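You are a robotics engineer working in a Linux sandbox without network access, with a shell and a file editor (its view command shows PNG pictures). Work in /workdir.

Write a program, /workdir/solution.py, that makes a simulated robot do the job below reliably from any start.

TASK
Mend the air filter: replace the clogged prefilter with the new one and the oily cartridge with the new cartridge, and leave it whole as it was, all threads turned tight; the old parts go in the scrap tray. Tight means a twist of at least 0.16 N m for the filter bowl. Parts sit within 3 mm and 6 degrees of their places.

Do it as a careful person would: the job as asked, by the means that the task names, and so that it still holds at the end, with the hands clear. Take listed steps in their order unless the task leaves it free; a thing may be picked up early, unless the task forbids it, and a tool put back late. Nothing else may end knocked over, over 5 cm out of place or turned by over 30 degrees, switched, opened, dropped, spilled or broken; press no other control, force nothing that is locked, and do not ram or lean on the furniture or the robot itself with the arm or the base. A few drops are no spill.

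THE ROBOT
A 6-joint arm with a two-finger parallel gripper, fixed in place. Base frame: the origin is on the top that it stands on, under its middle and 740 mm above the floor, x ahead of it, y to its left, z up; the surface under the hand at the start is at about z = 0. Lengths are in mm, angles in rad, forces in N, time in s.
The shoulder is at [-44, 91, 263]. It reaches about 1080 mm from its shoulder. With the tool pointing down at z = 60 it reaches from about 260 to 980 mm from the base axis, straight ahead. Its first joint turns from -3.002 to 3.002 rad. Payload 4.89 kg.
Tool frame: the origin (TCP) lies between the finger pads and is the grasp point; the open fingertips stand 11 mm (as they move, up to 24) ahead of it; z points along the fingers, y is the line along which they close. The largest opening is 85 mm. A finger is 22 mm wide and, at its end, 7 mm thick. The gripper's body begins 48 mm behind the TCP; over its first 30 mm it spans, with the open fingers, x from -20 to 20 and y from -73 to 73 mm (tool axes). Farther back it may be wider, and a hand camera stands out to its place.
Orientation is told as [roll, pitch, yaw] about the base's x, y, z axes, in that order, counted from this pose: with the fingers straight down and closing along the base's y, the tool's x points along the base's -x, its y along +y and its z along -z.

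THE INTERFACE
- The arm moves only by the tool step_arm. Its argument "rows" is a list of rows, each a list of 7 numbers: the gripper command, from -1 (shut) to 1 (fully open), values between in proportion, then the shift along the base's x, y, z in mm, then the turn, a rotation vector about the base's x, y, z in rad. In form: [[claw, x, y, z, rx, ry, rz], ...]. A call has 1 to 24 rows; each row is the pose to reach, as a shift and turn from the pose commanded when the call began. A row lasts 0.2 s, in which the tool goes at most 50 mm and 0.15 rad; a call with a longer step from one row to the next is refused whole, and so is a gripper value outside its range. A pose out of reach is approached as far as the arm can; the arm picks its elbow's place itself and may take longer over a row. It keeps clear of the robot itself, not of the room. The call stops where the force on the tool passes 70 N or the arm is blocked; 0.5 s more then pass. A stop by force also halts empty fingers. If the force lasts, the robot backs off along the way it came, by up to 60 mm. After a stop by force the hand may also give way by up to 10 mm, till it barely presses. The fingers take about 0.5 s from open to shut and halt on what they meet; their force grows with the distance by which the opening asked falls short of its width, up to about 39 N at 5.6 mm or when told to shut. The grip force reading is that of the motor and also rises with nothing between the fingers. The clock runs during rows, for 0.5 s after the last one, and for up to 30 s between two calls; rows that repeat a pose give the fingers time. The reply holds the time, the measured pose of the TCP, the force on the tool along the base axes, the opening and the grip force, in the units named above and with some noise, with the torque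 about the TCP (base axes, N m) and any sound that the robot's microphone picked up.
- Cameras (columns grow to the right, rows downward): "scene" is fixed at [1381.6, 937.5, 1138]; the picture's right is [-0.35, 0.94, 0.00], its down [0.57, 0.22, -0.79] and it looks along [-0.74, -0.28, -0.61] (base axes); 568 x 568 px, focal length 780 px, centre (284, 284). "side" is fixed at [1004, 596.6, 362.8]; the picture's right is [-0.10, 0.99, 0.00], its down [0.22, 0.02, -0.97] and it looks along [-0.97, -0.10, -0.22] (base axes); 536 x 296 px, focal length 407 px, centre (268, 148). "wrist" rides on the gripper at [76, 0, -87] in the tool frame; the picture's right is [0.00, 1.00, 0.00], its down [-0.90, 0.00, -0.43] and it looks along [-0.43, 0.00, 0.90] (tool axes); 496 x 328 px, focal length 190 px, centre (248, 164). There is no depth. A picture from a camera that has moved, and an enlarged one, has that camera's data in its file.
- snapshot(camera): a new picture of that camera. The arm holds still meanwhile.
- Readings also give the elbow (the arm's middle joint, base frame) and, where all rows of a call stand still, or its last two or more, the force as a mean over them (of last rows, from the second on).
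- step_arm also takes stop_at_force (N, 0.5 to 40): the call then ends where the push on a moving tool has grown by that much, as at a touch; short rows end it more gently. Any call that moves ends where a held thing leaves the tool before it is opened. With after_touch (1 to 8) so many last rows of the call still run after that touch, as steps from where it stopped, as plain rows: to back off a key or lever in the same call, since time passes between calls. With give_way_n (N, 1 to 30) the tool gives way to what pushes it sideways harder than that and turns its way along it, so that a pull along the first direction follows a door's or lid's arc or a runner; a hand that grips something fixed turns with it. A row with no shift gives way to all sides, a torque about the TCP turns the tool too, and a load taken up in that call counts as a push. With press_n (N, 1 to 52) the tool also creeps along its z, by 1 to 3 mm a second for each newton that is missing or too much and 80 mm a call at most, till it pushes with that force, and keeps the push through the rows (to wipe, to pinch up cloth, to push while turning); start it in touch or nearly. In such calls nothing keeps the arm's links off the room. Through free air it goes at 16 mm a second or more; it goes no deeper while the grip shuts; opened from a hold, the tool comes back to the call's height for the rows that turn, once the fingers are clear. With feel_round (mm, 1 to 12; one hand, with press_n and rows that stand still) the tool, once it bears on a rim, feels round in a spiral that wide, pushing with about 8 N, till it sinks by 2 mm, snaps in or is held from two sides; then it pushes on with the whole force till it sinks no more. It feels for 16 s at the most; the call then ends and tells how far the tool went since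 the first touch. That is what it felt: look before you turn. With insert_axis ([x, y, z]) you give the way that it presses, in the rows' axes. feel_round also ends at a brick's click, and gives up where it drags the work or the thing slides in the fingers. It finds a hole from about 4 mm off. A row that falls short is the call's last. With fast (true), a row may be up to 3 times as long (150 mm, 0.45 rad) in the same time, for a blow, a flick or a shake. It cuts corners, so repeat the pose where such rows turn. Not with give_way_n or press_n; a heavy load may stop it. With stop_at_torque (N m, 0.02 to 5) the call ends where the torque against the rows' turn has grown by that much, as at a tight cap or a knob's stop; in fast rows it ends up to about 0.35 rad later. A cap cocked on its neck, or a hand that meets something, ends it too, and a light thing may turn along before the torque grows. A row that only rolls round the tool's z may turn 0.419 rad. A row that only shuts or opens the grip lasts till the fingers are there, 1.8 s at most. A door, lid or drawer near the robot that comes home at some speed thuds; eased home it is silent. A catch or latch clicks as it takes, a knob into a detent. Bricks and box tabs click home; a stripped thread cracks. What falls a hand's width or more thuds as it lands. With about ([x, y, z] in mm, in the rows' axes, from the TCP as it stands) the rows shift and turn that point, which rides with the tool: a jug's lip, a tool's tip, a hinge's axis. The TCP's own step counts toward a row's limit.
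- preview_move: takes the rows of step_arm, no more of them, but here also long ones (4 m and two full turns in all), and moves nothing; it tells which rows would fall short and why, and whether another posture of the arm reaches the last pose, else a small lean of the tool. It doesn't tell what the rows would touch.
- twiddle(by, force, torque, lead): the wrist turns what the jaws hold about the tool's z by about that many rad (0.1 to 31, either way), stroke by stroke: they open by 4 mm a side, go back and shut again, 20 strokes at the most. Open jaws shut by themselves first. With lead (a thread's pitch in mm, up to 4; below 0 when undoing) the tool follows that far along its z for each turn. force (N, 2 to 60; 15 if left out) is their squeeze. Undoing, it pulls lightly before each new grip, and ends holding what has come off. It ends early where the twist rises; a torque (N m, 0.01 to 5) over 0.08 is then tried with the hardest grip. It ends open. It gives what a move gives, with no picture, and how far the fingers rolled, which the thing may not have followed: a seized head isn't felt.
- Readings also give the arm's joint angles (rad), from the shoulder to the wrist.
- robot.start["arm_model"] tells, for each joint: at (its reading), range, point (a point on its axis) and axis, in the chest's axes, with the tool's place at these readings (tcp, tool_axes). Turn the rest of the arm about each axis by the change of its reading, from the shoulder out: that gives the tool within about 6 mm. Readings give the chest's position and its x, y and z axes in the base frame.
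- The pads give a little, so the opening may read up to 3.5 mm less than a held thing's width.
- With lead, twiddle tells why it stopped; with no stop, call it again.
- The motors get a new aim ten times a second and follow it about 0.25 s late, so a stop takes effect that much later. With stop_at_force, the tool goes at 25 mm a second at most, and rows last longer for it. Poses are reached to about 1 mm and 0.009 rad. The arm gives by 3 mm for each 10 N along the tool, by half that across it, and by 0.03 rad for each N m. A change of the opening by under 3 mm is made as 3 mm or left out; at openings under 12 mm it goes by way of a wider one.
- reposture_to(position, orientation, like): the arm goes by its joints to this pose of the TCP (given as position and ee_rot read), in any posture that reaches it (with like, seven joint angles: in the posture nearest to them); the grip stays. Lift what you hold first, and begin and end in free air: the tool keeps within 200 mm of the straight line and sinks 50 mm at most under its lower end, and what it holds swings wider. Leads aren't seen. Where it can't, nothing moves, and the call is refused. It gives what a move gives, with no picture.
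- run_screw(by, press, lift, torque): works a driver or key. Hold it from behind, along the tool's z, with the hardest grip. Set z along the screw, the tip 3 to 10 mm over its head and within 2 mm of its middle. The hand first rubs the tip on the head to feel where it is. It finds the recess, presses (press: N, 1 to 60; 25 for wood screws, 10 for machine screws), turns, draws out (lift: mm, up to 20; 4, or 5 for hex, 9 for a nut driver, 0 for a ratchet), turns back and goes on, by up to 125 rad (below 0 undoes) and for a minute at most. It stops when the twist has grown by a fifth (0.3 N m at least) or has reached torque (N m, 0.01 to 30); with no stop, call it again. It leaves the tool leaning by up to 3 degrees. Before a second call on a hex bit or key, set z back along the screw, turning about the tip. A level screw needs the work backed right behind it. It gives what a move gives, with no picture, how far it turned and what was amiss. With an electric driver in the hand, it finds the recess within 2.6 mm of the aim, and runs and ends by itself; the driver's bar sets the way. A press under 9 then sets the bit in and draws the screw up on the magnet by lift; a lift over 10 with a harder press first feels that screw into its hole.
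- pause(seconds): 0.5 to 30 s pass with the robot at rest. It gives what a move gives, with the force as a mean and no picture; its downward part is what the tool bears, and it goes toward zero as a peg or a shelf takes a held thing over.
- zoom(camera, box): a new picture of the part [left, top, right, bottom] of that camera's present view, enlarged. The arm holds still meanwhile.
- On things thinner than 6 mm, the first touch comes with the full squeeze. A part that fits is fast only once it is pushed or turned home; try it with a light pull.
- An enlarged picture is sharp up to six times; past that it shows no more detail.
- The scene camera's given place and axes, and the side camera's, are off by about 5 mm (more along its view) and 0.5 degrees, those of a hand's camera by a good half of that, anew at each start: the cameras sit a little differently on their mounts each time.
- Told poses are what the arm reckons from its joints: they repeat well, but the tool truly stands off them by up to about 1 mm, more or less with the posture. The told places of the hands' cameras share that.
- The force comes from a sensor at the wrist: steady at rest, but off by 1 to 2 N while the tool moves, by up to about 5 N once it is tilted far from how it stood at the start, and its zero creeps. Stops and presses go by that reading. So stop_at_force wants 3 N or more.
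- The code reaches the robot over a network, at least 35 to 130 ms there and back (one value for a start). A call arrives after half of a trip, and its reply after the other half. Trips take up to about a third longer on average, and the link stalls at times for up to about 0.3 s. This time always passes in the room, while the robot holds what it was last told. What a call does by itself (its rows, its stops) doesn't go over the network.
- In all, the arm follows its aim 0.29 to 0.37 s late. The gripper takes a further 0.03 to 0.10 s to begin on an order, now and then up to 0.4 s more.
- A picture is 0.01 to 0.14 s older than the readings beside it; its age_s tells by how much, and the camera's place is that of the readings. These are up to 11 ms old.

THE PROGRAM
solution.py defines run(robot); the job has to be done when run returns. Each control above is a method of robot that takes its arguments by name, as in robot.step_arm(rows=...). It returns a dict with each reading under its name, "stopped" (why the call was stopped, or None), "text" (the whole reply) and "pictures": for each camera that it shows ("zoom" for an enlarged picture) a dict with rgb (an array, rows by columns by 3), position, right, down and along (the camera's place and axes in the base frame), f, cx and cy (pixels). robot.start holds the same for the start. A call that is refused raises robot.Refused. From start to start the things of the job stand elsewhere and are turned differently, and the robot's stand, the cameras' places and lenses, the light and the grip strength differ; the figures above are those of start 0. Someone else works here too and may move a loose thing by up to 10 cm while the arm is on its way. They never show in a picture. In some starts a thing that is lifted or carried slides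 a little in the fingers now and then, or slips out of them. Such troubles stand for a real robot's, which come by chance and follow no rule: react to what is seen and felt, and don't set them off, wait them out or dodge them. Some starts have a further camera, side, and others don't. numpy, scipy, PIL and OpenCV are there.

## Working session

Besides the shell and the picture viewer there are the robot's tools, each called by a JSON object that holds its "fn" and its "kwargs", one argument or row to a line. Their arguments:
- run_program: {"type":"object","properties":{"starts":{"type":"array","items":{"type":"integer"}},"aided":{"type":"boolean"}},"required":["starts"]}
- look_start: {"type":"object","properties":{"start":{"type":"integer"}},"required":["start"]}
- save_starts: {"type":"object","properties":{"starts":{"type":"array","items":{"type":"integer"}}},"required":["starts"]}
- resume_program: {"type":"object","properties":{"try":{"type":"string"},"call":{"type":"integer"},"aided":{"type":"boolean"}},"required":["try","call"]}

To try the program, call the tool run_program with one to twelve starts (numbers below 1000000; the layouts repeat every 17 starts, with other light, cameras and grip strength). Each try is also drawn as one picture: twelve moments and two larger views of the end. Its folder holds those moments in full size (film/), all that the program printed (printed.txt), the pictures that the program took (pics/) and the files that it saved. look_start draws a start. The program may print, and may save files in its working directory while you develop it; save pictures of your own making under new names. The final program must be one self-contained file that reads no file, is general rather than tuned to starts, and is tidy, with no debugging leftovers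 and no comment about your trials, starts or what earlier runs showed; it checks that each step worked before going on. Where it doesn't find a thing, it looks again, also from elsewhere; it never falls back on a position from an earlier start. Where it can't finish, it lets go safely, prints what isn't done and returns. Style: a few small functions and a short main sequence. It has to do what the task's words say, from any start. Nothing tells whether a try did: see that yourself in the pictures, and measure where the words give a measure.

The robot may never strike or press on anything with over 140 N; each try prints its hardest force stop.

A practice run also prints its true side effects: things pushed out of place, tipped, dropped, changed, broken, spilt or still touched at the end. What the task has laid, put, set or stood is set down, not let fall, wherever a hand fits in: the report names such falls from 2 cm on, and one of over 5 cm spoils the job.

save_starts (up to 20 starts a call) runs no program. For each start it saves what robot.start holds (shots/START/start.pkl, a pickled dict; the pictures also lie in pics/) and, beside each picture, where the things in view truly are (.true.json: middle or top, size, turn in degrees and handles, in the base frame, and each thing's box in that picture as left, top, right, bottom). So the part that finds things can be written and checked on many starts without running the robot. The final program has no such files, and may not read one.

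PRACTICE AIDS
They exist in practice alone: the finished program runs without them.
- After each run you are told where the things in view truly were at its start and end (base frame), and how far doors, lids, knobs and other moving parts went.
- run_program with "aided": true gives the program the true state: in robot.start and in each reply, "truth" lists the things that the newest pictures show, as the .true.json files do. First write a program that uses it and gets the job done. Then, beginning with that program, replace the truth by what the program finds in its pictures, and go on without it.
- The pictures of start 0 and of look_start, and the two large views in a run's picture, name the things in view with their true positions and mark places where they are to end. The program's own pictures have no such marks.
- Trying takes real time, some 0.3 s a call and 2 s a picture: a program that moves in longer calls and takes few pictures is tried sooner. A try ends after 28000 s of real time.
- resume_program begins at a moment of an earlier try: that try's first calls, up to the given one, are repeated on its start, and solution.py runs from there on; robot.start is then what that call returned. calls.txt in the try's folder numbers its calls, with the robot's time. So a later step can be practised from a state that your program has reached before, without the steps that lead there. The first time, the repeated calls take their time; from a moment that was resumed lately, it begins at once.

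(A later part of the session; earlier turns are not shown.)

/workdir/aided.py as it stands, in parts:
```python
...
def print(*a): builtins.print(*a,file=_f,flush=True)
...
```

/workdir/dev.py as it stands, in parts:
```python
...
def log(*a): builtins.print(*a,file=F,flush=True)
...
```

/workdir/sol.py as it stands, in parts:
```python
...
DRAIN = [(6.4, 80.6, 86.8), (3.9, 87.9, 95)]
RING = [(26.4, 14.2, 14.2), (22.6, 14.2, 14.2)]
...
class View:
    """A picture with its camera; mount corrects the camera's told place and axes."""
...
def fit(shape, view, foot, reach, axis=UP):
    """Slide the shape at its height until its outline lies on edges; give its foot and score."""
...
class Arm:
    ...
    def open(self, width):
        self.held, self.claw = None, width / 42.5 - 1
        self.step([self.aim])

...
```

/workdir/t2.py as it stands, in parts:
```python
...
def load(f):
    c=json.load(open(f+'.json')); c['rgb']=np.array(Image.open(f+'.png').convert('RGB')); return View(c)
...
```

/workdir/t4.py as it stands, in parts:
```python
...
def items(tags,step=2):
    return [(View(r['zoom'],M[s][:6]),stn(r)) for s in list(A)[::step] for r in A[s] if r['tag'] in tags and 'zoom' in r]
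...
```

```bash
cd /workdir; cat dev.py; cat runs/047_start57/out.txt; cat show.py; cat ed.py
```

```text
import sys,os,shutil,traceback,importlib.util,pickle,builtins
import numpy as np, cv2
spec=importlib.util.spec_from_file_location('sol','/workdir/sol.py'); sol=importlib.util.module_from_spec(spec); sys.modules['sol']=sol; spec.loader.exec_module(sol)
np.set_printoptions(precision=2,suppress=True,linewidth=200)
F=open('out.txt','w')
def log(*a): builtins.print(*a,file=F,flush=True)
def stack(n=2): 
    fs=[f.name for f in traceback.extract_stack() if f.filename.endswith('sol.py') and f.name not in('step','move','<genexpr>','attempt','run')]
    return '>'.join(fs)
ST=dict(n=0,truth=[],pics=[],t=0)
DROPS=[]; NDROP=0; SEED=0; WHERE=('rise>go',); ROWS=(3,9)
HALF=0
PLAN=[('bowl',2)]*3+[('baffle',3)]*8+[('new prefilter',1),('bowl',1),('clogged prefilter',1),('baffle',1)]
class Done(Exception): pass
class Proxy:
    def __init__(s,r): s.r=r; s.start=r.start; s.Refused=r.Refused
    def __getattr__(s,name):
        def call(**k):
            h=ST['held']() if 'held' in ST else None
            if name=='step_arm' and DROPS and h and k['rows'][0][0]==-1 and len(k['rows'])>5 and len(k)==1 and stack().endswith(WHERE) and 'fetch' not in stack():
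                key=(h.name,2 if stack().startswith('mount') and h.name in('bowl','baffle') else 1)
                if key in DROPS:
                    DROPS.remove(key)
                    rows=[list(r) for r in k['rows']]; i=min(int(RNG.integers(*ROWS)),len(rows)-3)
                    for r in rows[i:i+2]: r[0]=(h.width+14)/42.5-1
                    k['rows']=rows+[rows[-1]]*3; sol.print('FORCED DROP',key,i)
            o=getattr(s.r,name)(**k); ST['n']+=1
            if 'truth' in o and name!='step_arm': ST['truth']=o['truth']
            if name=='step_arm':
                ST['t']=o['time_s']
                log(ST['n'],'M',stack(),len(k['rows']),{a:b for a,b in k.items() if a!='rows'} or '','t',o['time_s'],o['position'],o['ee_rot'],'F',o['force'],'T',o['torque'][2],'w',o['grip_width'],'j',o['joint angles'][-1],('STOP '+o['stopped'][:70]) if o['stopped'] else '',o.get('heard',''),'SHORT' if any(x.startswith('out of reach') for x in o) else '')
            elif name=='preview_move':
                if 'every row is in reach' not in o: log(ST['n'],'V',stack(),o['text'][:90])
            else:
                p=list(o['pictures'].values())[0]; ST['pics'].append(dict(n=ST['n'],tag=stack(),pic=p,truth=o.get('truth')))
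                if name=='snapshot': log(ST['n'],'P',stack())
            return o
        return call
def wrapfit():
    old=sol.Bench.sight
    def sight(self,shape,foot,reach,*a,**k):
        f,sc,v=r=old(self,shape,foot,reach,*a,**k)
        ST['pics'][-1].update(shape=shape,guess=foot,foot=f,score=sc,mount=self.mount,board=self.board_rgb,args=(a,k))
        near=[t for t in ST['truth'] if 'centre' in t]
        t=min(near,key=lambda t:np.linalg.norm((np.array(t['centre'])-f)[:2])) if near else None
        log(ST['n'],'S',stack(),'foot',f,'moved',(f-foot)[:2],'score %.2f'%sc,t and (t['name'],(f-np.array(t['centre']))[:2],t['tilt']))
        return r
    sol.Bench.sight=sight
    ff=sol.fit_fallen
    def fit_fallen(part,view,*a):
        f,sc,ax=r=ff(part,view,*a); ST['pics'][-1].update(shape=part.fallen.shape,foot=f,score=sc,mount=np.zeros(6),board=view.board_rgb,args=((ax,),{}),eye=view.eye,axes=view.axes)
        c=f+ax*part.height/2; near=[t for t in ST['truth'] if 'centre' in t]
        t=min(near,key=lambda t:np.linalg.norm((np.array(t['centre'])-c)[:2])) if near else None
        log(ST['n'],'L',stack(),'foot',f,'axis',ax,'score %.2f'%sc,t and (t['name'],(c-np.array(t['centre'])),t['tilt']))
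        return r
    sol.fit_fallen=fit_fallen
    for name in ('fit_mount','rectangle','spot_head'):
        def mk(name,o):
            def w(*a):
                r=o(*a); log('  ',name,' '.join(str(np.round(x,3 if name=='fit_mount' else 1).tolist()) for x in r) if r is not None else None); return r
            return w
        setattr(sol,name,mk(name,getattr(sol,name)))
    def pr(*a):
        builtins.print(ST['n'],*a); log(ST['n'],'SAY',*a)
    sol.print=pr
def run(robot):
    global RNG
    wrapfit(); RNG=np.random.default_rng(int(robot.start['pictures']['scene']['rgb'].astype(int).sum())+SEED)
    while len(DROPS)<NDROP:
        key=PLAN[RNG.integers(len(PLAN))]
        if key not in DROPS: DROPS.append(key)
    init=sol.Arm.__init__
    def ini(self,r): init(self,r); ST['held']=lambda: self.held
    sol.Arm.__init__=ini
    sp=sol.Bench.sight_post
    def sight_post(b,st):
        a=b.arm; h=a.held
        if h and (h.name,3) in DROPS:
            DROPS.remove((h.name,3)); a.rise(340)
            for spot in b.free_spots(h,st.post):
                ps=[np.r_[spot[:2],RNG.uniform(125,150),0,RNG.uniform(1.75,2.0),sol.bearing(spot)+d] for d in (0,.3,-.3,.6,-.6,.9,-.9)]
                ps=[p for p in ps if a.can_reach(p)]
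                if ps: break
            p=ps[0]; p[2]=200; a.travel(p); a.touch(75,speed=5,force=5); a.move([0,0,4,0,0,0]); sol.print('FORCED TUMBLE',a.pose); a.open(60); h.forget(); a.rise(); a.go(np.r_[a.aim[:3],0,0,a.aim[5]])
            raise sol.Setback('tumbled')
        return sp(b,st)
    sol.Bench.sight_post=sight_post
    if HALF:
        lr=sol.look_round
        def look_round(b):
            if b.stations[0].new.on_post and b.stations[0].bowl.on_post: raise Done()
            lr(b)
        sol.look_round=look_round
    try: sol.run(Proxy(robot))
    except Done: builtins.print('HALF DONE')
    finally:
        builtins.print('calls',ST['n'],'t',ST['t'])
        pickle.dump(ST['pics'],open('log.pkl','wb'))
1 P find_head>guesses_at_head>snapshot
   spot_head 233.8 -528.7 0.0
3 M find_head>measure_block>look_down_on>travel>go 6  t 2.2 [309.7, -528.5, 339.7] [0.0, 0.0, 0.0] F [1.0, -0.3, 0.8] T -0.01 w 85.1 j -1.36   
4 P find_head>measure_block>look_down_on>snapshot
   rectangle [219.8, -501.7, 0.0] [0.0, 1.0, 0.0] [146.0, 60.0]
6 M find_head>measure_block>look_down_on>travel>go 4  t 4.0 [296.1, -501.6, 340.0] [0.0, 0.0, 0.0] F [1.2, -0.8, 0.5] T -0.01 w 85.1 j -1.374   
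7 P find_head>measure_block>look_down_on>snapshot
   rectangle [218.8, -500.7, 0.0] [0.0, 1.0, 0.0] [146.0, 62.0]
8 M find_head>travel>go 20  t 8.8 [228.8, -500.7, 270.7] [-0.002, 0.004, -2.73] F [1.3, -0.4, 1.5] T 0.01 w 85.1 j 1.227   
9 M find_head>travel>go 6  t 10.8 [218.6, -500.8, 260.6] [-0.002, 0.003, -3.137] F [0.9, 0.0, 0.9] T 0.01 w 85.1 j 1.613   
11 M find_head>travel>go 5  t 12.7 [218.7, -500.6, 190.0] [0.001, 0.0, 3.14] F [0.5, -0.7, 0.9] T 0.02 w 85.1 j 1.621   
13 M find_head>travel>go 15  t 16.5 [218.8, -500.6, 189.8] [0.003, 0.0, -1.571] F [0.4, -0.4, 1.1] T 0.01 w 85.1 j 0.047   
15 M find_head>travel>go 5  t 18.4 [218.6, -500.9, 260.0] [0.003, 0.0, -1.571] F [1.2, -0.2, 0.5] T -0.01 w 85.1 j 0.047   
17 M find_head>travel>go 15  t 22.3 [218.6, -501.0, 259.8] [0.0, -0.004, 0.0] F [0.1, -0.7, 0.2] T 0.0 w 85.1 j -1.522   
19 M find_head>travel>go 5  t 24.1 [219.0, -501.1, 190.5] [-0.002, 0.0, -0.002] F [0.7, 0.4, 0.9] T 0.01 w 85.1 j -1.52   
   fit_mount [-0.217, -3.014, -5.374, -0.003, -0.002, -0.001] [[212.739, -541.981, 0.0], [212.667, -458.226, 0.0]] 0.088
22 M find_head>look_down_on>travel>go 8  t 27.3 [288.7, -500.2, 340.0] [-0.002, 0.0, -0.002] F [0.3, -0.6, 0.0] T 0.0 w 85.1 j -1.388   
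23 P find_head>look_down_on>snapshot
25 M look_round>survey>overviews>look_down_on>travel>go 4  t 29.0 [288.7, -500.2, 340.0] [-0.002, 0.0, -0.002] F [0.4, -0.6, 0.2] T -0.01 w 85.1 j -1.388   
26 P look_round>survey>overviews>look_down_on>snapshot
28 M look_round>survey>overviews>look_down_on>travel>go 20  t 34.0 [156.6, -499.6, 339.5] [0.001, 0.003, -2.733] F [1.5, 0.1, 0.6] T 0.0 w 85.1 j 1.086   
29 M look_round>survey>overviews>look_down_on>travel>go 6  t 36.0 [136.5, -499.7, 339.8] [0.002, 0.003, -3.14] F [1.5, -0.1, 0.6] T 0.0 w 85.1 j 1.452   
30 P look_round>survey>overviews>look_down_on>snapshot
   rectangle [257.7, -500.1, 0.0] [0.0, 1.0, 0.0] [616.0, 278.0]
   rectangle [319.7, -709.1, 0.0] [0.0, 1.0, 0.0] [114.0, 90.0]
32 M look_round>locate>overviews>look_down_on>travel>go 4  t 37.9 [136.5, -499.7, 339.8] [0.002, 0.003, -3.14] F [1.6, -0.2, 0.5] T 0.0 w 85.1 j 1.452   
33 P look_round>locate>overviews>look_down_on>snapshot
34 S look_round>locate>examine foot [ 164.09 -322.18    6.  ] moved [ 1.4 -6.1] score 0.74 ('new prefilter', array([-0.91, -0.18]), 0)
36 M look_round>locate>overviews>look_down_on>travel>go 4  t 39.9 [136.5, -499.7, 339.8] [0.002, 0.003, -3.14] F [1.5, -0.4, 0.4] T 0.0 w 85.1 j 1.452   
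37 P look_round>locate>overviews>look_down_on>snapshot
39 M look_round>locate>overviews>look_down_on>travel>go 20  t 45.1 [269.1, -500.3, 340.4] [0.0, -0.005, -0.408] F [0.1, -0.6, 0.9] T -0.01 w 85.1 j -1.018   
40 M look_round>locate>overviews>look_down_on>travel>go 6  t 47.1 [289.1, -500.3, 340.1] [0.0, -0.005, -0.002] F [-0.2, 0.0, 0.4] T 0.0 w 85.1 j -1.389   
41 P look_round>locate>overviews>look_down_on>snapshot
42 S look_round>locate>examine foot [ 354.02 -367.45    6.  ] moved [-2.7  -1.35] score 0.64 ('new cartridge', array([ 0.02, -0.45]), 0)
43 M put_aside>fetch>pick_up>take_from_post>open 1  t 48.6 [289.0, -500.3, 340.0] [0.0, -0.005, -0.002] F [-0.3, 0.1, 0.3] T 0.01 w 67.3 j -1.388   
44 M put_aside>fetch>pick_up>take_from_post>sight_post>travel>go 15  t 52.4 [212.9, -458.6, 189.0] [0.002, 0.0, -1.569] F [0.9, -0.8, 1.0] T 0.02 w 67.3 j 0.038   
45 S put_aside>fetch>pick_up>take_from_post>sight_post foot [ 212.57 -457.98    0.  ] moved [-0.1   0.25] score 0.59 ('baffle', array([-0.43,  0.02]), 0)
46 M put_aside>fetch>pick_up>take_from_post>go 4  t 54.1 [212.3, -457.4, 179.1] [0.002, 0.0, -1.569] F [0.7, -0.6, 0.8] T 0.02 w 67.3 j 0.037   
47 M put_aside>fetch>pick_up>take_from_post>touch 15 {'stop_at_force': 8} t 57.9 [212.4, -457.7, 114.4] [0.002, 0.0, -1.569] F [0.5, -0.2, 0.8] T 0.02 w 67.3 j 0.037   
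48 M put_aside>fetch>pick_up>take_from_post>unscrew>close_on 1  t 59.8 [212.8, -457.7, 114.8] [0.002, 0.0, -1.569] F [0.4, 0.5, 3.7] T 0.01 w 46.2 j 0.038   
49 M put_aside>fetch>pick_up>take_from_post>unscrew>pull_test 2  t 60.9 [212.8, -457.7, 114.8] [0.002, 0.0, -1.569] F [0.2, -0.7, -1.7] T 0.0 w 46.2 j 0.038   
50 M put_aside>fetch>pick_up>take_from_post>unscrew>pull_test 2  t 62.1 [212.8, -457.7, 114.8] [0.002, 0.0, -1.569] F [0.0, -1.0, -5.2] T 0.01 w 46.2 j 0.038   
51 M put_aside>fetch>pick_up>take_from_post>unscrew>pull_test 2  t 63.3 [212.8, -457.7, 114.8] [0.002, 0.0, -1.569] F [0.1, 1.0, 3.4] T -0.01 w 46.2 j 0.038   
52 M put_aside>fetch>pick_up>take_from_post>unscrew>open 1  t 64.5 [213.0, -457.8, 113.8] [0.002, 0.0, -1.569] F [-0.1, 0.0, 1.0] T 0.01 w 58.5 j 0.038   
53 M put_aside>fetch>pick_up>take_from_post>unscrew>rewind 20  t 69.2 [212.7, -457.7, 114.5] [-0.002, 0.0, 2.033] F [-0.2, -0.2, 1.1] T 0.0 w 58.5 j 2.719   
54 M put_aside>fetch>pick_up>take_from_post>unscrew>rewind 2  t 70.4 [212.7, -457.7, 114.5] [0.0, 0.0, 1.901] F [1.2, -0.4, 0.4] T 0.0 w 58.5 j 2.852   
55 M put_aside>fetch>pick_up>take_from_post>unscrew>close_on 1  t 72.3 [212.6, -457.8, 114.7] [0.0, 0.0, 1.901] F [1.1, -0.4, 0.6] T 0.0 w 46.6 j 2.852   
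56 M put_aside>fetch>pick_up>take_from_post>unscrew>screw 20  t 77.0 [212.8, -458.1, 115.3] [0.0, 0.0, -1.604] F [1.6, -0.3, 0.2] T -0.03 w 46.6 j 0.073   
57 M put_aside>fetch>pick_up>take_from_post>unscrew>screw 20  t 81.8 [212.9, -457.7, 116.3] [0.0, 0.0, 1.18] F [-0.1, 0.1, 0.2] T -0.04 w 46.6 j -2.709   
58 M put_aside>fetch>pick_up>take_from_post>unscrew>screw 2  t 83.0 [212.8, -457.7, 116.4] [0.0, 0.0, 1.316] F [0.1, -1.0, 0.3] T -0.03 w 46.6 j -2.847   
59 M put_aside>fetch>pick_up>take_from_post>unscrew>pull_test 2  t 84.2 [212.8, -457.7, 116.4] [0.0, 0.0, 1.316] F [0.3, -1.7, -2.8] T -0.02 w 46.6 j -2.847   
60 M put_aside>fetch>pick_up>take_from_post>unscrew>pull_test 2  t 85.3 [212.8, -457.7, 116.4] [0.0, 0.0, 1.318] F [0.5, -1.9, -9.1] T -0.01 w 46.6 j -2.847   
61 M put_aside>fetch>pick_up>take_from_post>unscrew>pull_test 2  t 86.5 [212.8, -457.7, 116.4] [0.0, 0.0, 1.318] F [0.6, -0.4, -0.2] T -0.02 w 46.6 j -2.847   
62 M put_aside>fetch>pick_up>take_from_post>unscrew>open 1  t 87.7 [212.8, -457.7, 116.4] [0.0, 0.0, 1.318] F [0.6, -1.2, 0.1] T 0.0 w 58.8 j -2.847   
63 M put_aside>fetch>pick_up>take_from_post>unscrew>rewind 20  t 92.4 [212.8, -457.5, 116.1] [-0.003, 0.0, -1.459] F [0.2, -0.5, 0.7] T -0.01 w 58.8 j -0.07   
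64 M put_aside>fetch>pick_up>take_from_post>unscrew>rewind 20  t 97.2 [212.7, -457.9, 116.4] [-0.007, -0.002, 2.042] F [1.4, 0.7, 0.7] T 0.0 w 58.8 j 2.709   
65 M put_aside>fetch>pick_up>take_from_post>unscrew>rewind 2  t 98.4 [212.7, -457.9, 116.2] [-0.007, -0.002, 1.904] F [0.2, -0.8, 0.3] T -0.01 w 58.8 j 2.845   
66 M put_aside>fetch>pick_up>take_from_post>unscrew>close_on 1  t 100.2 [212.7, -457.9, 116.4] [-0.006, -0.002, 1.906] F [0.2, -1.0, 0.8] T -0.01 w 46.6 j 2.845   
67 M put_aside>fetch>pick_up>take_from_post>unscrew>screw 20  t 105.0 [213.1, -457.7, 117.4] [-0.005, 0.0, -1.604] F [0.4, -0.9, -0.4] T -0.04 w 46.6 j 0.079   
68 M put_aside>fetch>pick_up>take_from_post>unscrew>screw 20  t 109.8 [212.7, -457.8, 118.1] [-0.005, -0.002, 1.178] F [0.9, -0.3, 0.7] T -0.03 w 46.6 j -2.71   
69 M put_aside>fetch>pick_up>take_from_post>unscrew>screw 2  t 111.0 [212.7, -457.8, 118.2] [-0.005, -0.002, 1.312] F [0.5, -0.5, 0.6] T -0.04 w 46.6 j -2.845   
70 M put_aside>fetch>pick_up>take_from_post>unscrew>pull_test 2  t 112.1 [212.7, -457.8, 118.2] [-0.005, -0.002, 1.312] F [0.6, -1.0, -3.0] T -0.04 w 46.6 j -2.845   
71 M put_aside>fetch>pick_up>take_from_post>unscrew>pull_test 2  t 113.3 [212.7, -457.8, 118.2] [-0.005, -0.002, 1.312] F [0.4, -1.6, -9.0] T -0.03 w 46.6 j -2.845   
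72 M put_aside>fetch>pick_up>take_from_post>unscrew>pull_test 2  t 114.5 [212.7, -457.8, 118.2] [-0.005, -0.002, 1.312] F [0.4, 0.3, -0.2] T -0.03 w 46.6 j -2.845   
73 M put_aside>fetch>pick_up>take_from_post>unscrew>open 1  t 115.6 [212.7, -457.7, 118.1] [-0.005, -0.002, 1.321] F [0.6, -0.1, 0.0] T -0.02 w 58.8 j -2.854   
74 M put_aside>fetch>pick_up>take_from_post>unscrew>rewind 20  t 120.4 [212.6, -457.6, 117.8] [-0.004, -0.002, -1.466] F [0.4, -0.8, 0.4] T -0.01 w 58.8 j -0.061   
75 M put_aside>fetch>pick_up>take_from_post>unscrew>rewind 20  t 125.2 [212.9, -457.9, 117.7] [-0.005, -0.003, 2.038] F [0.8, -1.0, 1.0] T 0.0 w 58.8 j 2.714   
76 M put_aside>fetch>pick_up>take_from_post>unscrew>rewind 2  t 126.4 [212.9, -457.9, 117.6] [-0.006, -0.004, 1.897] F [1.4, 0.1, 0.2] T 0.0 w 58.8 j 2.854   
77 M put_aside>fetch>pick_up>take_from_post>unscrew>close_on 1  t 128.2 [212.8, -457.9, 117.8] [-0.006, -0.004, 1.897] F [1.4, 0.4, 0.2] T -0.02 w 46.6 j 2.854   
78 M put_aside>fetch>pick_up>take_from_post>unscrew>screw 20  t 133.0 [212.9, -457.9, 118.6] [-0.005, -0.004, -1.602] F [0.0, -0.4, 1.2] T -0.04 w 46.6 j 0.075   
79 M put_aside>fetch>pick_up>take_from_post>unscrew>screw 20  t 137.8 [213.0, -457.9, 119.8] [-0.003, -0.004, 1.18] F [1.0, 0.3, 0.1] T -0.01 w 46.6 j -2.71   
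80 M put_aside>fetch>pick_up>take_from_post>unscrew>screw 2  t 138.9 [213.0, -457.9, 119.5] [-0.003, -0.003, 1.319] F [1.2, -0.7, 0.5] T 0.0 w 46.6 j -2.852   
< truncated lines 171-703 >
...iews>look_down_on>travel>go 20  t 955.5 [156.6, -500.1, 339.4] [0.002, 0.0, -2.735] F [1.4, 0.4, 1.1] T -0.02 w 66.2 j 1.087   
527 M put_aside>fetch>pick_up>locate>overviews>look_down_on>travel>go 6  t 957.5 [137.3, -499.9, 339.9] [0.002, 0.0, -3.138] F [1.8, -0.9, 1.1] T -0.01 w 66.2 j 1.452   
528 P put_aside>fetch>pick_up>locate>overviews>look_down_on>snapshot
529 S put_aside>fetch>pick_up>locate>examine foot [ 270.73 -503.94    6.  ] moved [-13.95  -9.85] score 0.21 ('air filter board', array([10.73, -9.94]), 0)
530 L put_aside>fetch>pick_up>locate>examine foot [ 216.34 -532.87   34.16] axis [ 0.89  0.44 -0.07] score 0.27 ('filter bowl', array([  15.83,    1.1 , -133.16]), 37)
530 L put_aside>fetch>pick_up>locate>examine foot [ 219.57 -531.82   39.72] axis [ 0.88  0.43 -0.19] score 0.27 ('air filter board', array([  1.39, -17.18,  27.7 ]), 0)
531 S put_aside>fetch>pick_up>locate>examine foot [ 216.34 -420.39    6.  ] moved [ 1.65 -8.3 ] score 0.19 ('baffle', array([ 0.34, 30.61]), 0)
532 L put_aside>fetch>pick_up>locate>examine foot [ 221.96 -486.77   34.16] axis [-0.09  0.99 -0.07] score 0.24 ('baffle', array([  1.81,  11.43, -76.17]), 0)
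532 L put_aside>fetch>pick_up>locate>examine foot [ 221.93 -489.94   39.72] axis [-0.09  0.98 -0.19] score 0.27 ('baffle', array([  1.85,   7.52, -76.31]), 0)
534 M put_aside>fetch>pick_up>locate>overviews>look_down_on>travel>go 4  t 968.2 [137.3, -499.9, 339.9] [0.002, 0.0, -3.138] F [1.7, -0.8, 0.8] T -0.01 w 66.2 j 1.452   
535 P put_aside>fetch>pick_up>locate>overviews>look_down_on>snapshot
536 S put_aside>fetch>pick_up>locate>examine foot [ 277.43 -495.44    6.  ] moved [-7.25 -1.35] score 0.22 ('air filter board', array([17.43, -1.44]), 0)
537 L put_aside>fetch>pick_up>locate>examine foot [ 218.86 -538.76   34.16] axis [ 0.84  0.55 -0.07] score 0.28 ('filter bowl', array([  15.54,    0.14, -133.16]), 37)
537 L put_aside>fetch>pick_up>locate>examine foot [ 219.62 -531.82   39.72] axis [ 0.88  0.43 -0.19] score 0.28 ('air filter board', array([  1.44, -17.18,  27.7 ]), 0)
538 S put_aside>fetch>pick_up>locate>examine foot [ 215.89 -420.      6.  ] moved [ 1.2 -7.9] score 0.20 ('baffle', array([-0.11, 31.  ]), 0)
539 L put_aside>fetch>pick_up>locate>examine foot [ 222.01 -486.82   34.16] axis [-0.09  0.99 -0.07] score 0.25 ('baffle', array([  1.86,  11.38, -76.17]), 0)
539 L put_aside>fetch>pick_up>locate>examine foot [ 222.03 -489.89   39.72] axis [-0.09  0.98 -0.19] score 0.27 ('baffle', array([  1.95,   7.56, -76.31]), 0)
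540 S put_aside>fetch>pick_up>locate>examine foot [ 205.28 -108.      0.  ] moved [4.9 1.3] score 0.08 ('new prefilter', array([ 38.28, 208.  ]), 0)
541 L put_aside>fetch>pick_up>locate>examine foot [ 156.87 -101.87   28.16] axis [ 0.56  0.83 -0.07] score 0.10 ('new prefilter', array([ 16.32, 253.44,   1.84]), 0)
541 L put_aside>fetch>pick_up>locate>examine foot [167.93 -96.58  33.72] axis [ 0.38  0.91 -0.19] score 0.14 ('new prefilter', array([ 18.77, 262.51,   1.7 ]), 0)
542 S put_aside>fetch>pick_up>locate>examine foot [ 208.24 -577.49    6.  ] moved [-10.45   8.6 ] score 0.16 ('baffle', array([ -8.76, -42.49]), 0)
543 L put_aside>fetch>pick_up>locate>examine foot [ 208.34 -506.12   34.16] axis [ 0.11 -0.99 -0.07] score 0.27 ('baffle', array([ -3.5 , -18.22, -76.17]), 0)
543 L put_aside>fetch>pick_up>locate>examine foot [ 231.44 -515.18   39.72] axis [-0.21 -0.96 -0.19] score 0.26 ('baffle', array([  4.68, -25.78, -76.31]), 0)
545 M put_aside>fetch>pick_up>locate>overviews>look_down_on>travel>go 20  t 990.7 [268.7, -500.3, 340.0] [-0.004, 0.002, -0.416] F [0.8, 0.8, 1.0] T -0.01 w 66.2 j -1.009   
546 M put_aside>fetch>pick_up>locate>overviews>look_down_on>travel>go 6  t 992.7 [288.7, -500.1, 340.0] [-0.002, 0.004, -0.001] F [0.6, 1.1, 1.5] T -0.01 w 66.2 j -1.386   
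547 P put_aside>fetch>pick_up>locate>overviews>look_down_on>snapshot
548 S put_aside>fetch>pick_up>locate>examine foot [ 282.55 -494.84    6.  ] moved [-8.15 -2.75] score 0.25 ('air filter board', array([22.55, -0.84]), 0)
549 L put_aside>fetch>pick_up>locate>examine foot [ 226.18 -534.68   34.16] axis [ 0.88  0.48 -0.07] score 0.27 ('air filter board', array([  7.8 , -18.02,  27.83]), 0)
549 L put_aside>fetch>pick_up>locate>examine foot [ 242.19 -539.8    39.72] axis [ 0.78  0.6  -0.19] score 0.27 ('air filter board', array([ 19.08, -17.27,  27.7 ]), 0)
550 S put_aside>fetch>pick_up>locate>examine foot [ 214.3  -420.18    6.  ] moved [-0.4 -8.1] score 0.22 ('baffle', array([-1.7 , 30.82]), 0)
551 L put_aside>fetch>pick_up>locate>examine foot [ 216.82 -487.32   34.16] axis [-0.01  1.   -0.07] score 0.24 ('baffle', array([  0.46,  11.06, -76.17]), 0)
551 L put_aside>fetch>pick_up>locate>examine foot [ 212.37 -479.78   39.72] axis [ 0.03  0.98 -0.19] score 0.23 ('baffle', array([ -2.12,  17.83, -76.31]), 0)
552 S put_aside>fetch>pick_up>locate>examine foot [ 203.52 -108.93    0.  ] moved [2.95 2.35] score 0.08 ('new prefilter', array([ 36.52, 207.07]), 0)
553 L put_aside>fetch>pick_up>locate>examine foot [120.48 -39.39  28.16] axis [ 0.99  0.1  -0.07] score 0.12 ('new prefilter', array([  0.63, 281.26,   1.84]), 0)
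553 L put_aside>fetch>pick_up>locate>examine foot [293.17 -24.64  33.72] axis [-0.98 -0.04 -0.19] score 0.09 ('new prefilter', array([ 79.57, 289.49,   1.7 ]), 0)
554 S put_aside>fetch>pick_up>locate>examine foot [ 215.51 -577.09    6.  ] moved [0.8 9. ] score 0.18 ('baffle', array([ -1.49, -42.09]), 0)
555 L put_aside>fetch>pick_up>locate>examine foot [ 259.45 -521.32   34.16] axis [-0.5  -0.86 -0.07] score 0.27 ('baffle', array([ 18.46, -27.18, -76.17]), 0)
555 L put_aside>fetch>pick_up>locate>examine foot [ 236.9  -515.21   39.72] axis [-0.21 -0.96 -0.19] score 0.26 ('baffle', array([ 10.14, -25.81, -76.31]), 0)
557 M put_aside>fetch>pick_up>locate>overviews>look_down_on>travel>go 8  t 1013.9 [288.4, -670.0, 340.2] [-0.002, -0.003, -0.002] F [2.0, 0.3, 1.6] T -0.02 w 66.2 j -1.433   
558 P put_aside>fetch>pick_up>locate>overviews>look_down_on>snapshot
559 S put_aside>fetch>pick_up>locate>examine foot [ 286.55 -419.6     6.  ] moved [-2.15 -1.5 ] score 0.22 ('baffle', array([70.55, 31.4 ]), 0)
560 L put_aside>fetch>pick_up>locate>examine foot [ 252.01 -452.39   34.16] axis [ 0.56  0.83 -0.07] score 0.23 ('baffle', array([ 62.47,  37.92, -76.17]), 0)
560 L put_aside>fetch>pick_up>locate>examine foot [ 393.05 -373.17   39.72] axis [-0.98 -0.   -0.19] score 0.20 ('new cartridge', array([ -9.58, -12.17,   7.7 ]), 0)
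561 S put_aside>fetch>pick_up>locate>examine foot [ 215.9  -594.52    6.  ] moved [-0.8  9.6] score 0.18 ('baffle', array([ -1.1 , -59.52]), 0)
562 L put_aside>fetch>pick_up>locate>examine foot [ 217.31 -508.83   34.16] axis [ 0.03 -1.   -0.07] score 0.25 ('baffle', array([  1.69, -21.2 , -76.17]), 0)
562 L put_aside>fetch>pick_up>locate>examine foot [ 217.76 -507.16   39.72] axis [-0.01 -0.98 -0.19] score 0.26 ('baffle', array([  0.26, -18.79, -76.31]), 0)
563 S put_aside>fetch>pick_up>locate>examine foot [ 268.9  -443.16    6.  ] moved [-7.8  -3.05] score 0.19 ('air filter board', array([ 8.9 , 50.84]), 0)
564 L put_aside>fetch>pick_up>locate>examine foot [ 238.99 -472.99   34.16] axis [ 0.49  0.87 -0.07] score 0.23 ('baffle', array([ 46.22,  19.31, -76.17]), 0)
564 L put_aside>fetch>pick_up>locate>examine foot [ 211.43 -425.41   39.72] axis [ 0.9   0.4  -0.19] score 0.22 ('baffle', array([ 38.04,  44.53, -76.31]), 0)
566 M put_aside>fetch>pick_up>locate>overviews>look_down_on>travel>go 20  t 1033.0 [156.5, -669.8, 340.3] [0.005, -0.002, -2.733] F [2.2, -0.1, 0.9] T -0.02 w 66.2 j 1.105   
567 M put_aside>fetch>pick_up>locate>overviews>look_down_on>travel>go 6  t 1034.9 [136.9, -669.7, 340.2] [0.005, 0.0, 3.142] F [1.6, 0.0, 1.9] T -0.01 w 66.2 j 1.485   
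568 P put_aside>fetch>pick_up>locate>overviews>look_down_on>snapshot
569 S put_aside>fetch>pick_up>locate>examine foot [ 278.62 -421.79    6.  ] moved [-0.1  2.3] score 0.22 ('baffle', array([62.62, 29.21]), 0)
570 L put_aside>fetch>pick_up>locate>examine foot [ 210.92 -422.68   34.16] axis [ 0.86  0.51 -0.07] score 0.25 ('baffle', array([ 35.6 ,  52.61, -76.17]), 0)
570 L put_aside>fetch>pick_up>locate>examine foot [ 251.53 -451.48   39.72] axis [ 0.48  0.86 -0.19] score 0.23 ('baffle', array([ 58.4 ,  40.16, -76.31]), 0)
571 S put_aside>fetch>pick_up>locate>examine foot [ 217.06 -594.03    6.  ] moved [0.35 8.05] score 0.17 ('baffle', array([  0.06, -59.03]), 0)
572 L put_aside>fetch>pick_up>locate>examine foot [ 214.08 -499.05   34.16] axis [ 0.03 -1.   -0.07] score 0.24 ('baffle', array([ -1.54, -11.41, -76.17]), 0)
572 L put_aside>fetch>pick_up>locate>examine foot [ 224.1  -504.38   39.72] axis [ 0.03 -0.98 -0.19] score 0.28 ('baffle', array([  8.46, -16.  , -76.31]), 0)
573 S put_aside>fetch>pick_up>locate>examine foot [ 159.21 -977.37    0.  ] moved [-6.55  2.15] score 0.16 ('ink', array([21.21, 17.63]), 0)
574 L put_aside>fetch>pick_up>locate>examine foot [  116.76 -1110.3     28.16] axis [ 0.45  0.89 -0.07] score 0.20 ('ink', array([  0.32, -73.11, -12.16]), 0)
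574 L put_aside>fetch>pick_up>locate>examine foot [  132.85 -1133.21    33.72] axis [ 0.26  0.95 -0.19] score 0.21 ('ink', array([  7.4, -93.3, -12.3]), 0)
576 M put_aside>fetch>pick_up>locate>overviews>look_down_on>travel>go 12  t 1051.7 [136.3, -330.1, 339.6] [-0.002, -0.004, -3.141] F [0.0, -0.3, 1.1] T -0.01 w 66.2 j 1.395   
577 P put_aside>fetch>pick_up>locate>overviews>look_down_on>snapshot
578 S put_aside>fetch>pick_up>locate>examine foot [ 277.76 -570.92    6.  ] moved [-6.95 -2.8 ] score 0.19 ('filter bowl', array([ 34.76, -57.92]), 37)
579 L put_aside>fetch>pick_up>locate>examine foot [ 209.71 -595.79   34.16] axis [ 0.95 -0.3  -0.07] score 0.35 ('baffle', array([ 37.95, -74.87, -76.17]), 0)
579 L put_aside>fetch>pick_up>locate>examine foot [ 217.89 -581.86   39.72] axis [ 0.84 -0.51 -0.19] score 0.36 ('baffle', array([ 40.85, -70.9 , -76.31]), 0)
580 S put_aside>fetch>pick_up>locate>examine foot [ 215.86 -393.94    6.  ] moved [ 1.15 -7.8 ] score 0.19 ('baffle', array([-0.14, 57.06]), 0)
581 L put_aside>fetch>pick_up>locate>examine foot [ 208.84 -479.04   34.16] axis [ 0.11  0.99 -0.07] score 0.27 ('baffle', array([ -1.84,  19.05, -76.17]), 0)
581 L put_aside>fetch>pick_up>locate>examine foot [ 221.65 -483.43   39.72] axis [-0.01  0.98 -0.19] score 0.30 ('baffle', array([  5.29,  14.2 , -76.31]), 0)
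582 S put_aside>fetch>pick_up>locate>examine foot [203.31 -60.52   0.  ] moved [-1.15 13.1 ] score 0.10 ('new prefilter', array([ 36.31, 255.48]), 0)
583 L put_aside>fetch>pick_up>locate>examine foot [155.79  54.3   28.16] axis [ 0.55 -0.83 -0.07] score 0.21 ('new prefilter', array([ 15.13, 330.91,   1.84]), 0)
583 L put_aside>fetch>pick_up>locate>examine foot [121.75 -21.11  33.72] axis [ 0.98  0.02 -0.19] score 0.25 ('new prefilter', array([  1.37, 295.74,   1.7 ]), 0)
584 S put_aside>fetch>pick_up>locate>examine foot [197.08 -38.38   0.  ] moved [-11.45   4.7 ] score 0.15 ('new prefilter', array([ 30.08, 277.62]), 0)
585 L put_aside>fetch>pick_up>locate>examine foot [120.57  11.13  28.16] axis [ 0.99  0.1  -0.07] score 0.23 ('new prefilter', array([  0.73, 331.78,   1.84]), 0)
585 L put_aside>fetch>pick_up>locate>examine foot [122.02  26.72  33.72] axis [ 0.98 -0.02 -0.19] score 0.31 ('new prefilter', array([  1.64, 341.71,   1.7 ]), 0)
587 M put_aside>fetch>pick_up>locate>overviews>look_down_on>travel>go 20  t 1074.0 [269.1, -329.8, 340.1] [-0.005, -0.002, -0.41] F [0.7, -0.2, 1.5] T -0.03 w 66.2 j -0.946   
588 M put_aside>fetch>pick_up>locate>overviews>look_down_on>travel>go 6  t 1075.9 [288.7, -330.3, 339.7] [-0.004, 0.0, -0.005] F [0.4, 0.2, 1.8] T -0.03 w 66.2 j -1.299   
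589 P put_aside>fetch>pick_up>locate>overviews>look_down_on>snapshot
590 S put_aside>fetch>pick_up>locate>examine foot [ 283.09 -566.42    6.  ] moved [-7.6  3.7] score 0.19 ('filter bowl', array([ 40.09, -53.42]), 37)
591 L put_aside>fetch>pick_up>locate>examine foot [ 218.69 -580.59   34.16] axis [ 0.93 -0.37 -0.07] score 0.33 ('baffle', array([ 45.67, -63.24, -76.17]), 0)
591 L put_aside>fetch>pick_up>locate>examine foot [ 217.96 -593.58   39.72] axis [ 0.94 -0.29 -0.19] score 0.35 ('baffle', array([ 45.49, -72.44, -76.31]), 0)
592 S put_aside>fetch>pick_up>locate>examine foot [ 215.06 -394.02    6.  ] moved [ 0.35 -7.9 ] score 0.20 ('baffle', array([-0.94, 56.98]), 0)
593 L put_aside>fetch>pick_up>locate>examine foot [ 210.41 -479.04   34.16] axis [ 0.11  0.99 -0.07] score 0.26 ('baffle', array([ -0.28,  19.04, -76.17]), 0)
593 L put_aside>fetch>pick_up>locate>examine foot [ 222.52 -483.44   39.72] axis [-0.01  0.98 -0.19] score 0.29 ('baffle', array([  6.17,  14.19, -76.31]), 0)
594 S put_aside>fetch>pick_up>locate>examine foot [201.2  -73.11   0.  ] moved [-1.45  0.5 ] score 0.10 ('new prefilter', array([ 34.2 , 242.89]), 0)
595 L put_aside>fetch>pick_up>locate>examine foot [160.81  58.6   28.16] axis [ 0.49 -0.87 -0.07] score 0.20 ('new prefilter', array([ 16.91, 333.23,   1.84]), 0)
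595 L put_aside>fetch>pick_up>locate>examine foot [163.7   67.17  33.72] axis [ 0.37 -0.91 -0.19] score 0.21 ('new prefilter', array([ 14.4 , 340.03,   1.7 ]), 0)
596 S put_aside>fetch>pick_up>locate>examine foot [195.94 -38.17   0.  ] moved [-8.75 -3.25] score 0.16 ('new prefilter', array([ 28.94, 277.83]), 0)
597 L put_aside>fetch>pick_up>locate>examine foot [121.12  10.95  28.16] axis [ 0.99  0.1  -0.07] score 0.23 ('new prefilter', array([  1.27, 331.61,   1.84]), 0)
597 L put_aside>fetch>pick_up>locate>examine foot [124.37  26.34  33.72] axis [ 0.98 -0.02 -0.19] score 0.24 ('new prefilter', array([  3.99, 341.33,   1.7 ]), 0)
597 SAY Stopped, because the bowl was not found. Not done: replace the prefilter, replace the cartridge.
import sys,pickle; from sol import *
from PIL import Image
L={r['n']:r for r in pickle.load(open(f'runs/{sys.argv[1]}/log.pkl','rb'))}; ims=[]
for n in sys.argv[2:]:
    r=L[int(n)]; im=np.ascontiguousarray(r['pic']['rgb'][:328,:496].copy())
    if 'shape' in r:
        v=View(r['pic'],r['mount'],r['board']); ax=r['args'][0][0] if r['args'][0] else r['args'][1].get('axis',UP)
        if 'eye' in r: v.eye,v.axes=r['eye'],r['axes']
        for q in v.project(outline(r['shape'],v,r['foot'],ax)[0]).round().astype(int):
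            if 0<=q[0]<496 and 0<=q[1]<328: im[q[1],q[0]]=(0,255,0)
    cv2.putText(im,n+' %.2f'%r.get('score',0),(5,15),0,.5,(255,255,0)); ims.append(im)
c=min(3,len(ims)); ims+=[ims[0]*0]*(-len(ims)%c)
Image.fromarray(np.vstack([np.hstack(ims[i:i+c]) for i in range(0,len(ims),c)])).save('/tmp/a.png')
s=open('/workdir/sol.py').read()
def rep(a,b):
    global s
    assert s.count(a)==1,(s.count(a),a)
    s=s.replace(a,b)
def between(a,b,new):
    global s
    i=s.index(a); j=s.index(b,i); s=s[:i]+new+s[j:]
def save(): open('/workdir/sol.py','w').write(s); compile(s,'sol','exec')
```

```bash
cd /workdir; cp sol_v7.py solution.py; awk '$1>=81 && $1<=108' runs/047_start57/out.txt | cut -c1-260; ls runs/047_start57 runs/047_start57/film
```

```text
81 M put_aside>fetch>pick_up>take_from_post>unscrew>pull_test 2  t 140.1 [212.5, -457.6, 120.8] [-0.003, -0.003, 1.319] F [1.0, -0.7, 0.2] T -0.01 w 46.6 j -2.852   
82 M put_aside>fetch>pick_up>take_from_post>unscrew>pull_test 2  t 141.3 [212.6, -457.7, 122.8] [-0.003, -0.003, 1.319] F [0.9, -0.2, -0.1] T -0.01 w 46.6 j -2.852   
83 M put_aside>fetch>pick_up>take_from_post>unscrew>pull_test 2  t 142.4 [212.7, -457.7, 124.1] [-0.003, -0.003, 1.319] F [0.7, -0.4, -0.6] T 0.0 w 46.6 j -2.852   
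85 M put_aside>park>pose_over>travel>rise>go 8  t 145.0 [212.4, -457.9, 223.2] [-0.003, -0.003, 1.319] F [1.2, -0.9, -0.5] T -0.02 w 46.6 j -2.852   
86 M put_aside>park>pose_over>travel>go 20  t 149.8 [273.0, -290.3, 222.6] [0.002, 0.004, -1.375] F [0.0, -0.6, 0.3] T -0.01 w 46.6 j 0.054   
87 M put_aside>park>pose_over>travel>go 3  t 151.2 [272.9, -290.4, 222.7] [0.0, 0.002, -1.375] F [0.0, -0.6, 0.3] T 0.0 w 46.6 j 0.054   
88 P put_aside>park>pose_over>snapshot
90 M put_aside>park>pose_over>travel>go 14  t 154.9 [188.2, -686.0, 223.5] [-0.005, -0.002, -1.77] F [0.5, -0.1, 0.1] T 0.01 w 46.2 j 0.192   
91 P put_aside>park>pose_over>snapshot
93 M put_aside>park>pose_over>travel>go 5  t 156.9 [189.1, -712.2, 223.1] [0.0, 0.0, -1.569] F [1.1, 0.5, 0.3] T -0.01 w 46.2 j -0.009   
94 P put_aside>park>pose_over>snapshot
96 M put_aside>park>pose_over>travel>go 15  t 160.8 [295.1, -276.0, 222.5] [-0.004, 0.005, -1.18] F [-0.3, -0.6, -0.4] T 0.0 w 42.5 j -0.063   
97 P put_aside>park>pose_over>snapshot
98 M put_aside>park>set_down>travel>go 4  t 162.5 [295.0, -276.2, 223.4] [0.003, -0.002, -1.18] F [-0.8, -0.4, -0.1] T 0.0 w 42.5 j -0.066   
99 M put_aside>park>set_down>touch 20 {'stop_at_force': 8} t 167.3 [294.8, -276.3, 125.1] [0.003, -0.002, -1.18] F [0.2, -0.2, 0.9] T 0.02 w 42.5 j -0.068   
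100 M put_aside>park>set_down>touch 9 {'stop_at_force': 8} t 169.3 [295.0, -276.9, 102.4] [0.003, -0.002, -1.18] F [1.1, 0.5, 2.0] T 0.02 w 42.5 j -0.068 STOP stopped in row 7: the force on the tool changed by as much as was aske  
100 SAY Trying again: something is in the way of the bowl.
102 M put_aside>fetch>park>pose_over>travel>rise>go 10  t 172.3 [295.1, -275.8, 222.8] [0.003, -0.002, -1.18] F [0.5, 0.3, 0.5] T -0.02 w 42.5 j -0.066   
103 M put_aside>fetch>park>pose_over>travel>go 14  t 174.8 [210.3, -601.0, 222.2] [-0.004, 0.0, -1.644] F [1.4, 0.1, 1.0] T 0.01 w 0.0 j 0.103 STOP stopped in row 9: the held thing left the tool; the commanded pose is   
103 SAY Trying again: the bowl slipped out of the fingers.
104 M put_aside>fetch>pick_up>locate>fell_on_post>travel>go 7  t 176.9 [212.8, -458.2, 189.0] [0.004, -0.002, -1.572] F [0.8, -0.9, 0.4] T 0.01 w 0.0 j 0.042   
105 M put_aside>fetch>pick_up>locate>fell_on_post>open 1  t 178.3 [212.8, -458.2, 188.9] [0.004, -0.002, -1.572] F [0.6, -1.0, 0.4] T 0.0 w 66.2 j 0.042   
106 S put_aside>fetch>pick_up>locate>fell_on_post foot [ 215.72 -451.38    0.  ] moved [3.15 6.6 ] score 0.57 ('baffle', array([-0.28, -0.38]), 0)
107 S put_aside>fetch>pick_up>locate>fell_on_post foot [ 217.42 -454.28    0.  ] moved [4.85 3.7 ] score 0.26 ('baffle', array([ 1.42, -3.28]), 0)
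runs/047_start57:
calls.txt
film
film.png
log.pkl
out.txt
pics
printed.txt
solution.py

runs/047_start57/film:
00_0s.png
01_34s.png
02_69s.png
03_111s.png
04_170s.png
05_240s.png
06_382s.png
07_534s.png
08_699s.png
09_819s.png
10_962s.png
11_1090s.png
```

```bash
cd /workdir; python show.py 047_start57 88 91 94 97; python - <<'E'
from PIL import Image
import glob
fs=sorted(glob.glob('/workdir/runs/047_start57/film/*'))
print(Image.open(fs[4]).size)
E
```

```text
(640, 400)
```

View /tmp/a.png

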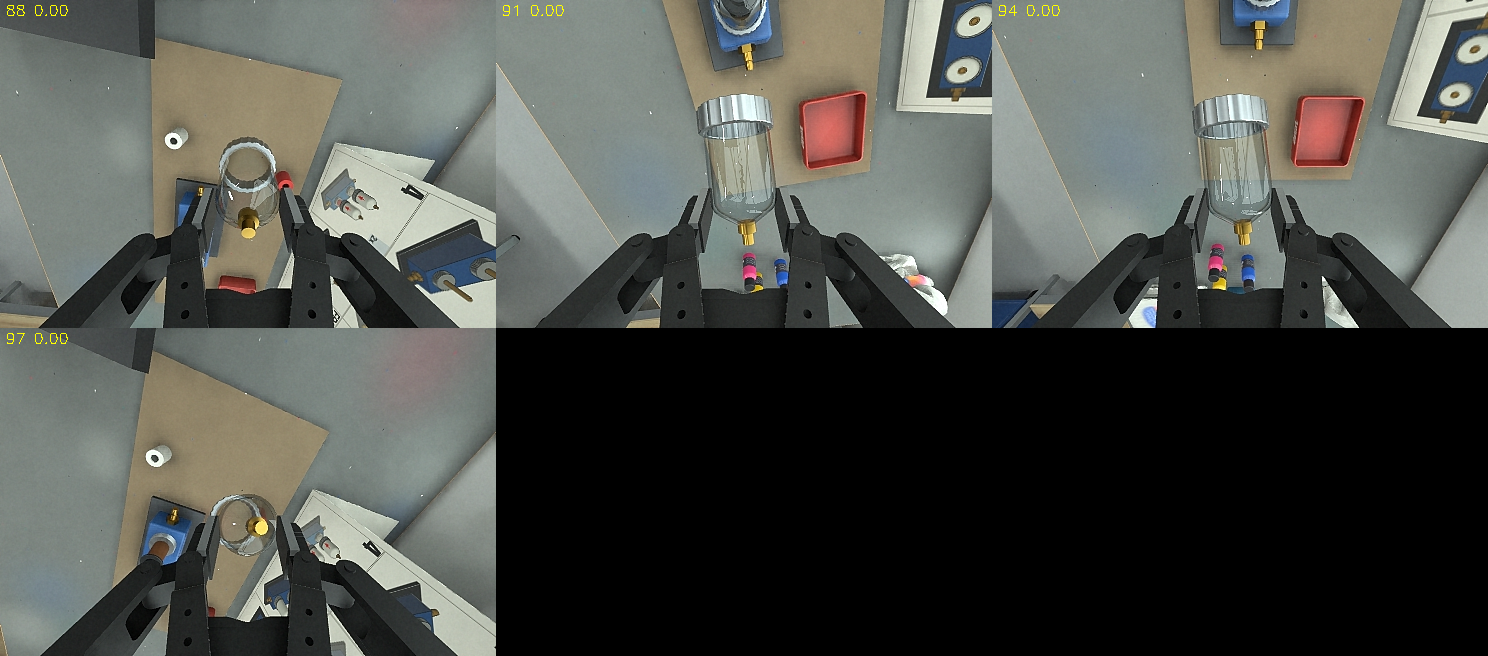

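```bash
cd /workdir; cat > /tmp/sl.py <<'E'
import re,glob,collections
rows=[]
for f in sorted(glob.glob('/workdir/runs/0[1-4]*/out.txt')):
    w=None
    for l in open(f):
        m=re.match(r"(\d+) M (\S*(set_down|park|scrap)\S*touch) \d+ \{'stop_at_force': (\d+)\} t \S+ \[(.*?)\] \[(.*?)\].* w (\S+) j.*STOP",l)
        if m:
            z=float(m[5].split(',')[2]); r=[float(x) for x in m[6].split(',')]
            if abs(r[1])<.05 and abs(r[0])<.05: rows.append((f.split('/')[-2],int(m[1]),m[2].split('>')[0],z,float(m[7])))
by=collections.defaultdict(list)
for r in rows: by['bowl' if r[4]>38 else 'el' if r[4]>23 and r[4]<30 else 'baf'].append(r)
import numpy as np
for k,v in by.items():
    z=np.array([r[3] for r in v]); med=np.median(z); print(k,len(z),med)
    print([ (r[0],r[1],round(r[3]-med,1),r[4]) for r in v if abs(r[3]-med)>4.5][:30])
E
python /tmp/sl.py
python - <<'E'
import sys,pickle; sys.path.insert(0,'/workdir')
from sol import *
L={r['n']:r for r in pickle.load(open('/workdir/runs/047_start57/log.pkl','rb'))}
m=L[45]['mount']
v=View(L[88]['pic'],m,L[45]['board'])
for dz in range(-30,11,3):
    f,s=fit(DRAIN+RING,v,np.array([272.9,-290.4,222.7-58+dz]),4); print(dz,f.round(1),round(s,2))
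E
```

```text
bowl 187 64.0
[('037_start63', 282, np.float64(5.5), 45.2), ('040_start75', 86, np.float64(14.6), 46.4), ('046_start81', 292, np.float64(5.3), 45.2), ('047_start57', 100, np.float64(38.4), 42.5)]
baf 193 33.8
[('047_start82', 101, np.float64(134.7), 0.0)]
el 182 43.1
[('018_start20', 436, np.float64(-4.6), 23.9), ('022_start36', 163, np.float64(-10.3), 25.9), ('026_start51', 384, np.float64(-5.8), 24.0), ('026_start51', 408, np.float64(-6.3), 24.0)]
-30 [ 273.4 -293.2  134.7] 0.6
-27 [ 273.  -291.3  137.7] 0.67
-24 [ 272.5 -289.   140.7] 0.66
-21 [ 272.  -287.1  143.7] 0.58
-18 [ 272.5 -289.   146.7] 0.44
-15 [ 271.9 -286.9  149.7] 0.43
-12 [ 271.4 -285.4  152.7] 0.37
-9 [ 269.8 -285.2  155.7] 0.33
-6 [ 275.1 -286.3  158.7] 0.26
-3 [ 268.7 -285.2  161.7] 0.26
0 [ 275.3 -286.2  164.7] 0.22
3 [ 271.3 -287.   167.7] 0.23
6 [ 270.8 -285.2  170.7] 0.24
9 [ 271.2 -285.2  173.7] 0.21
```

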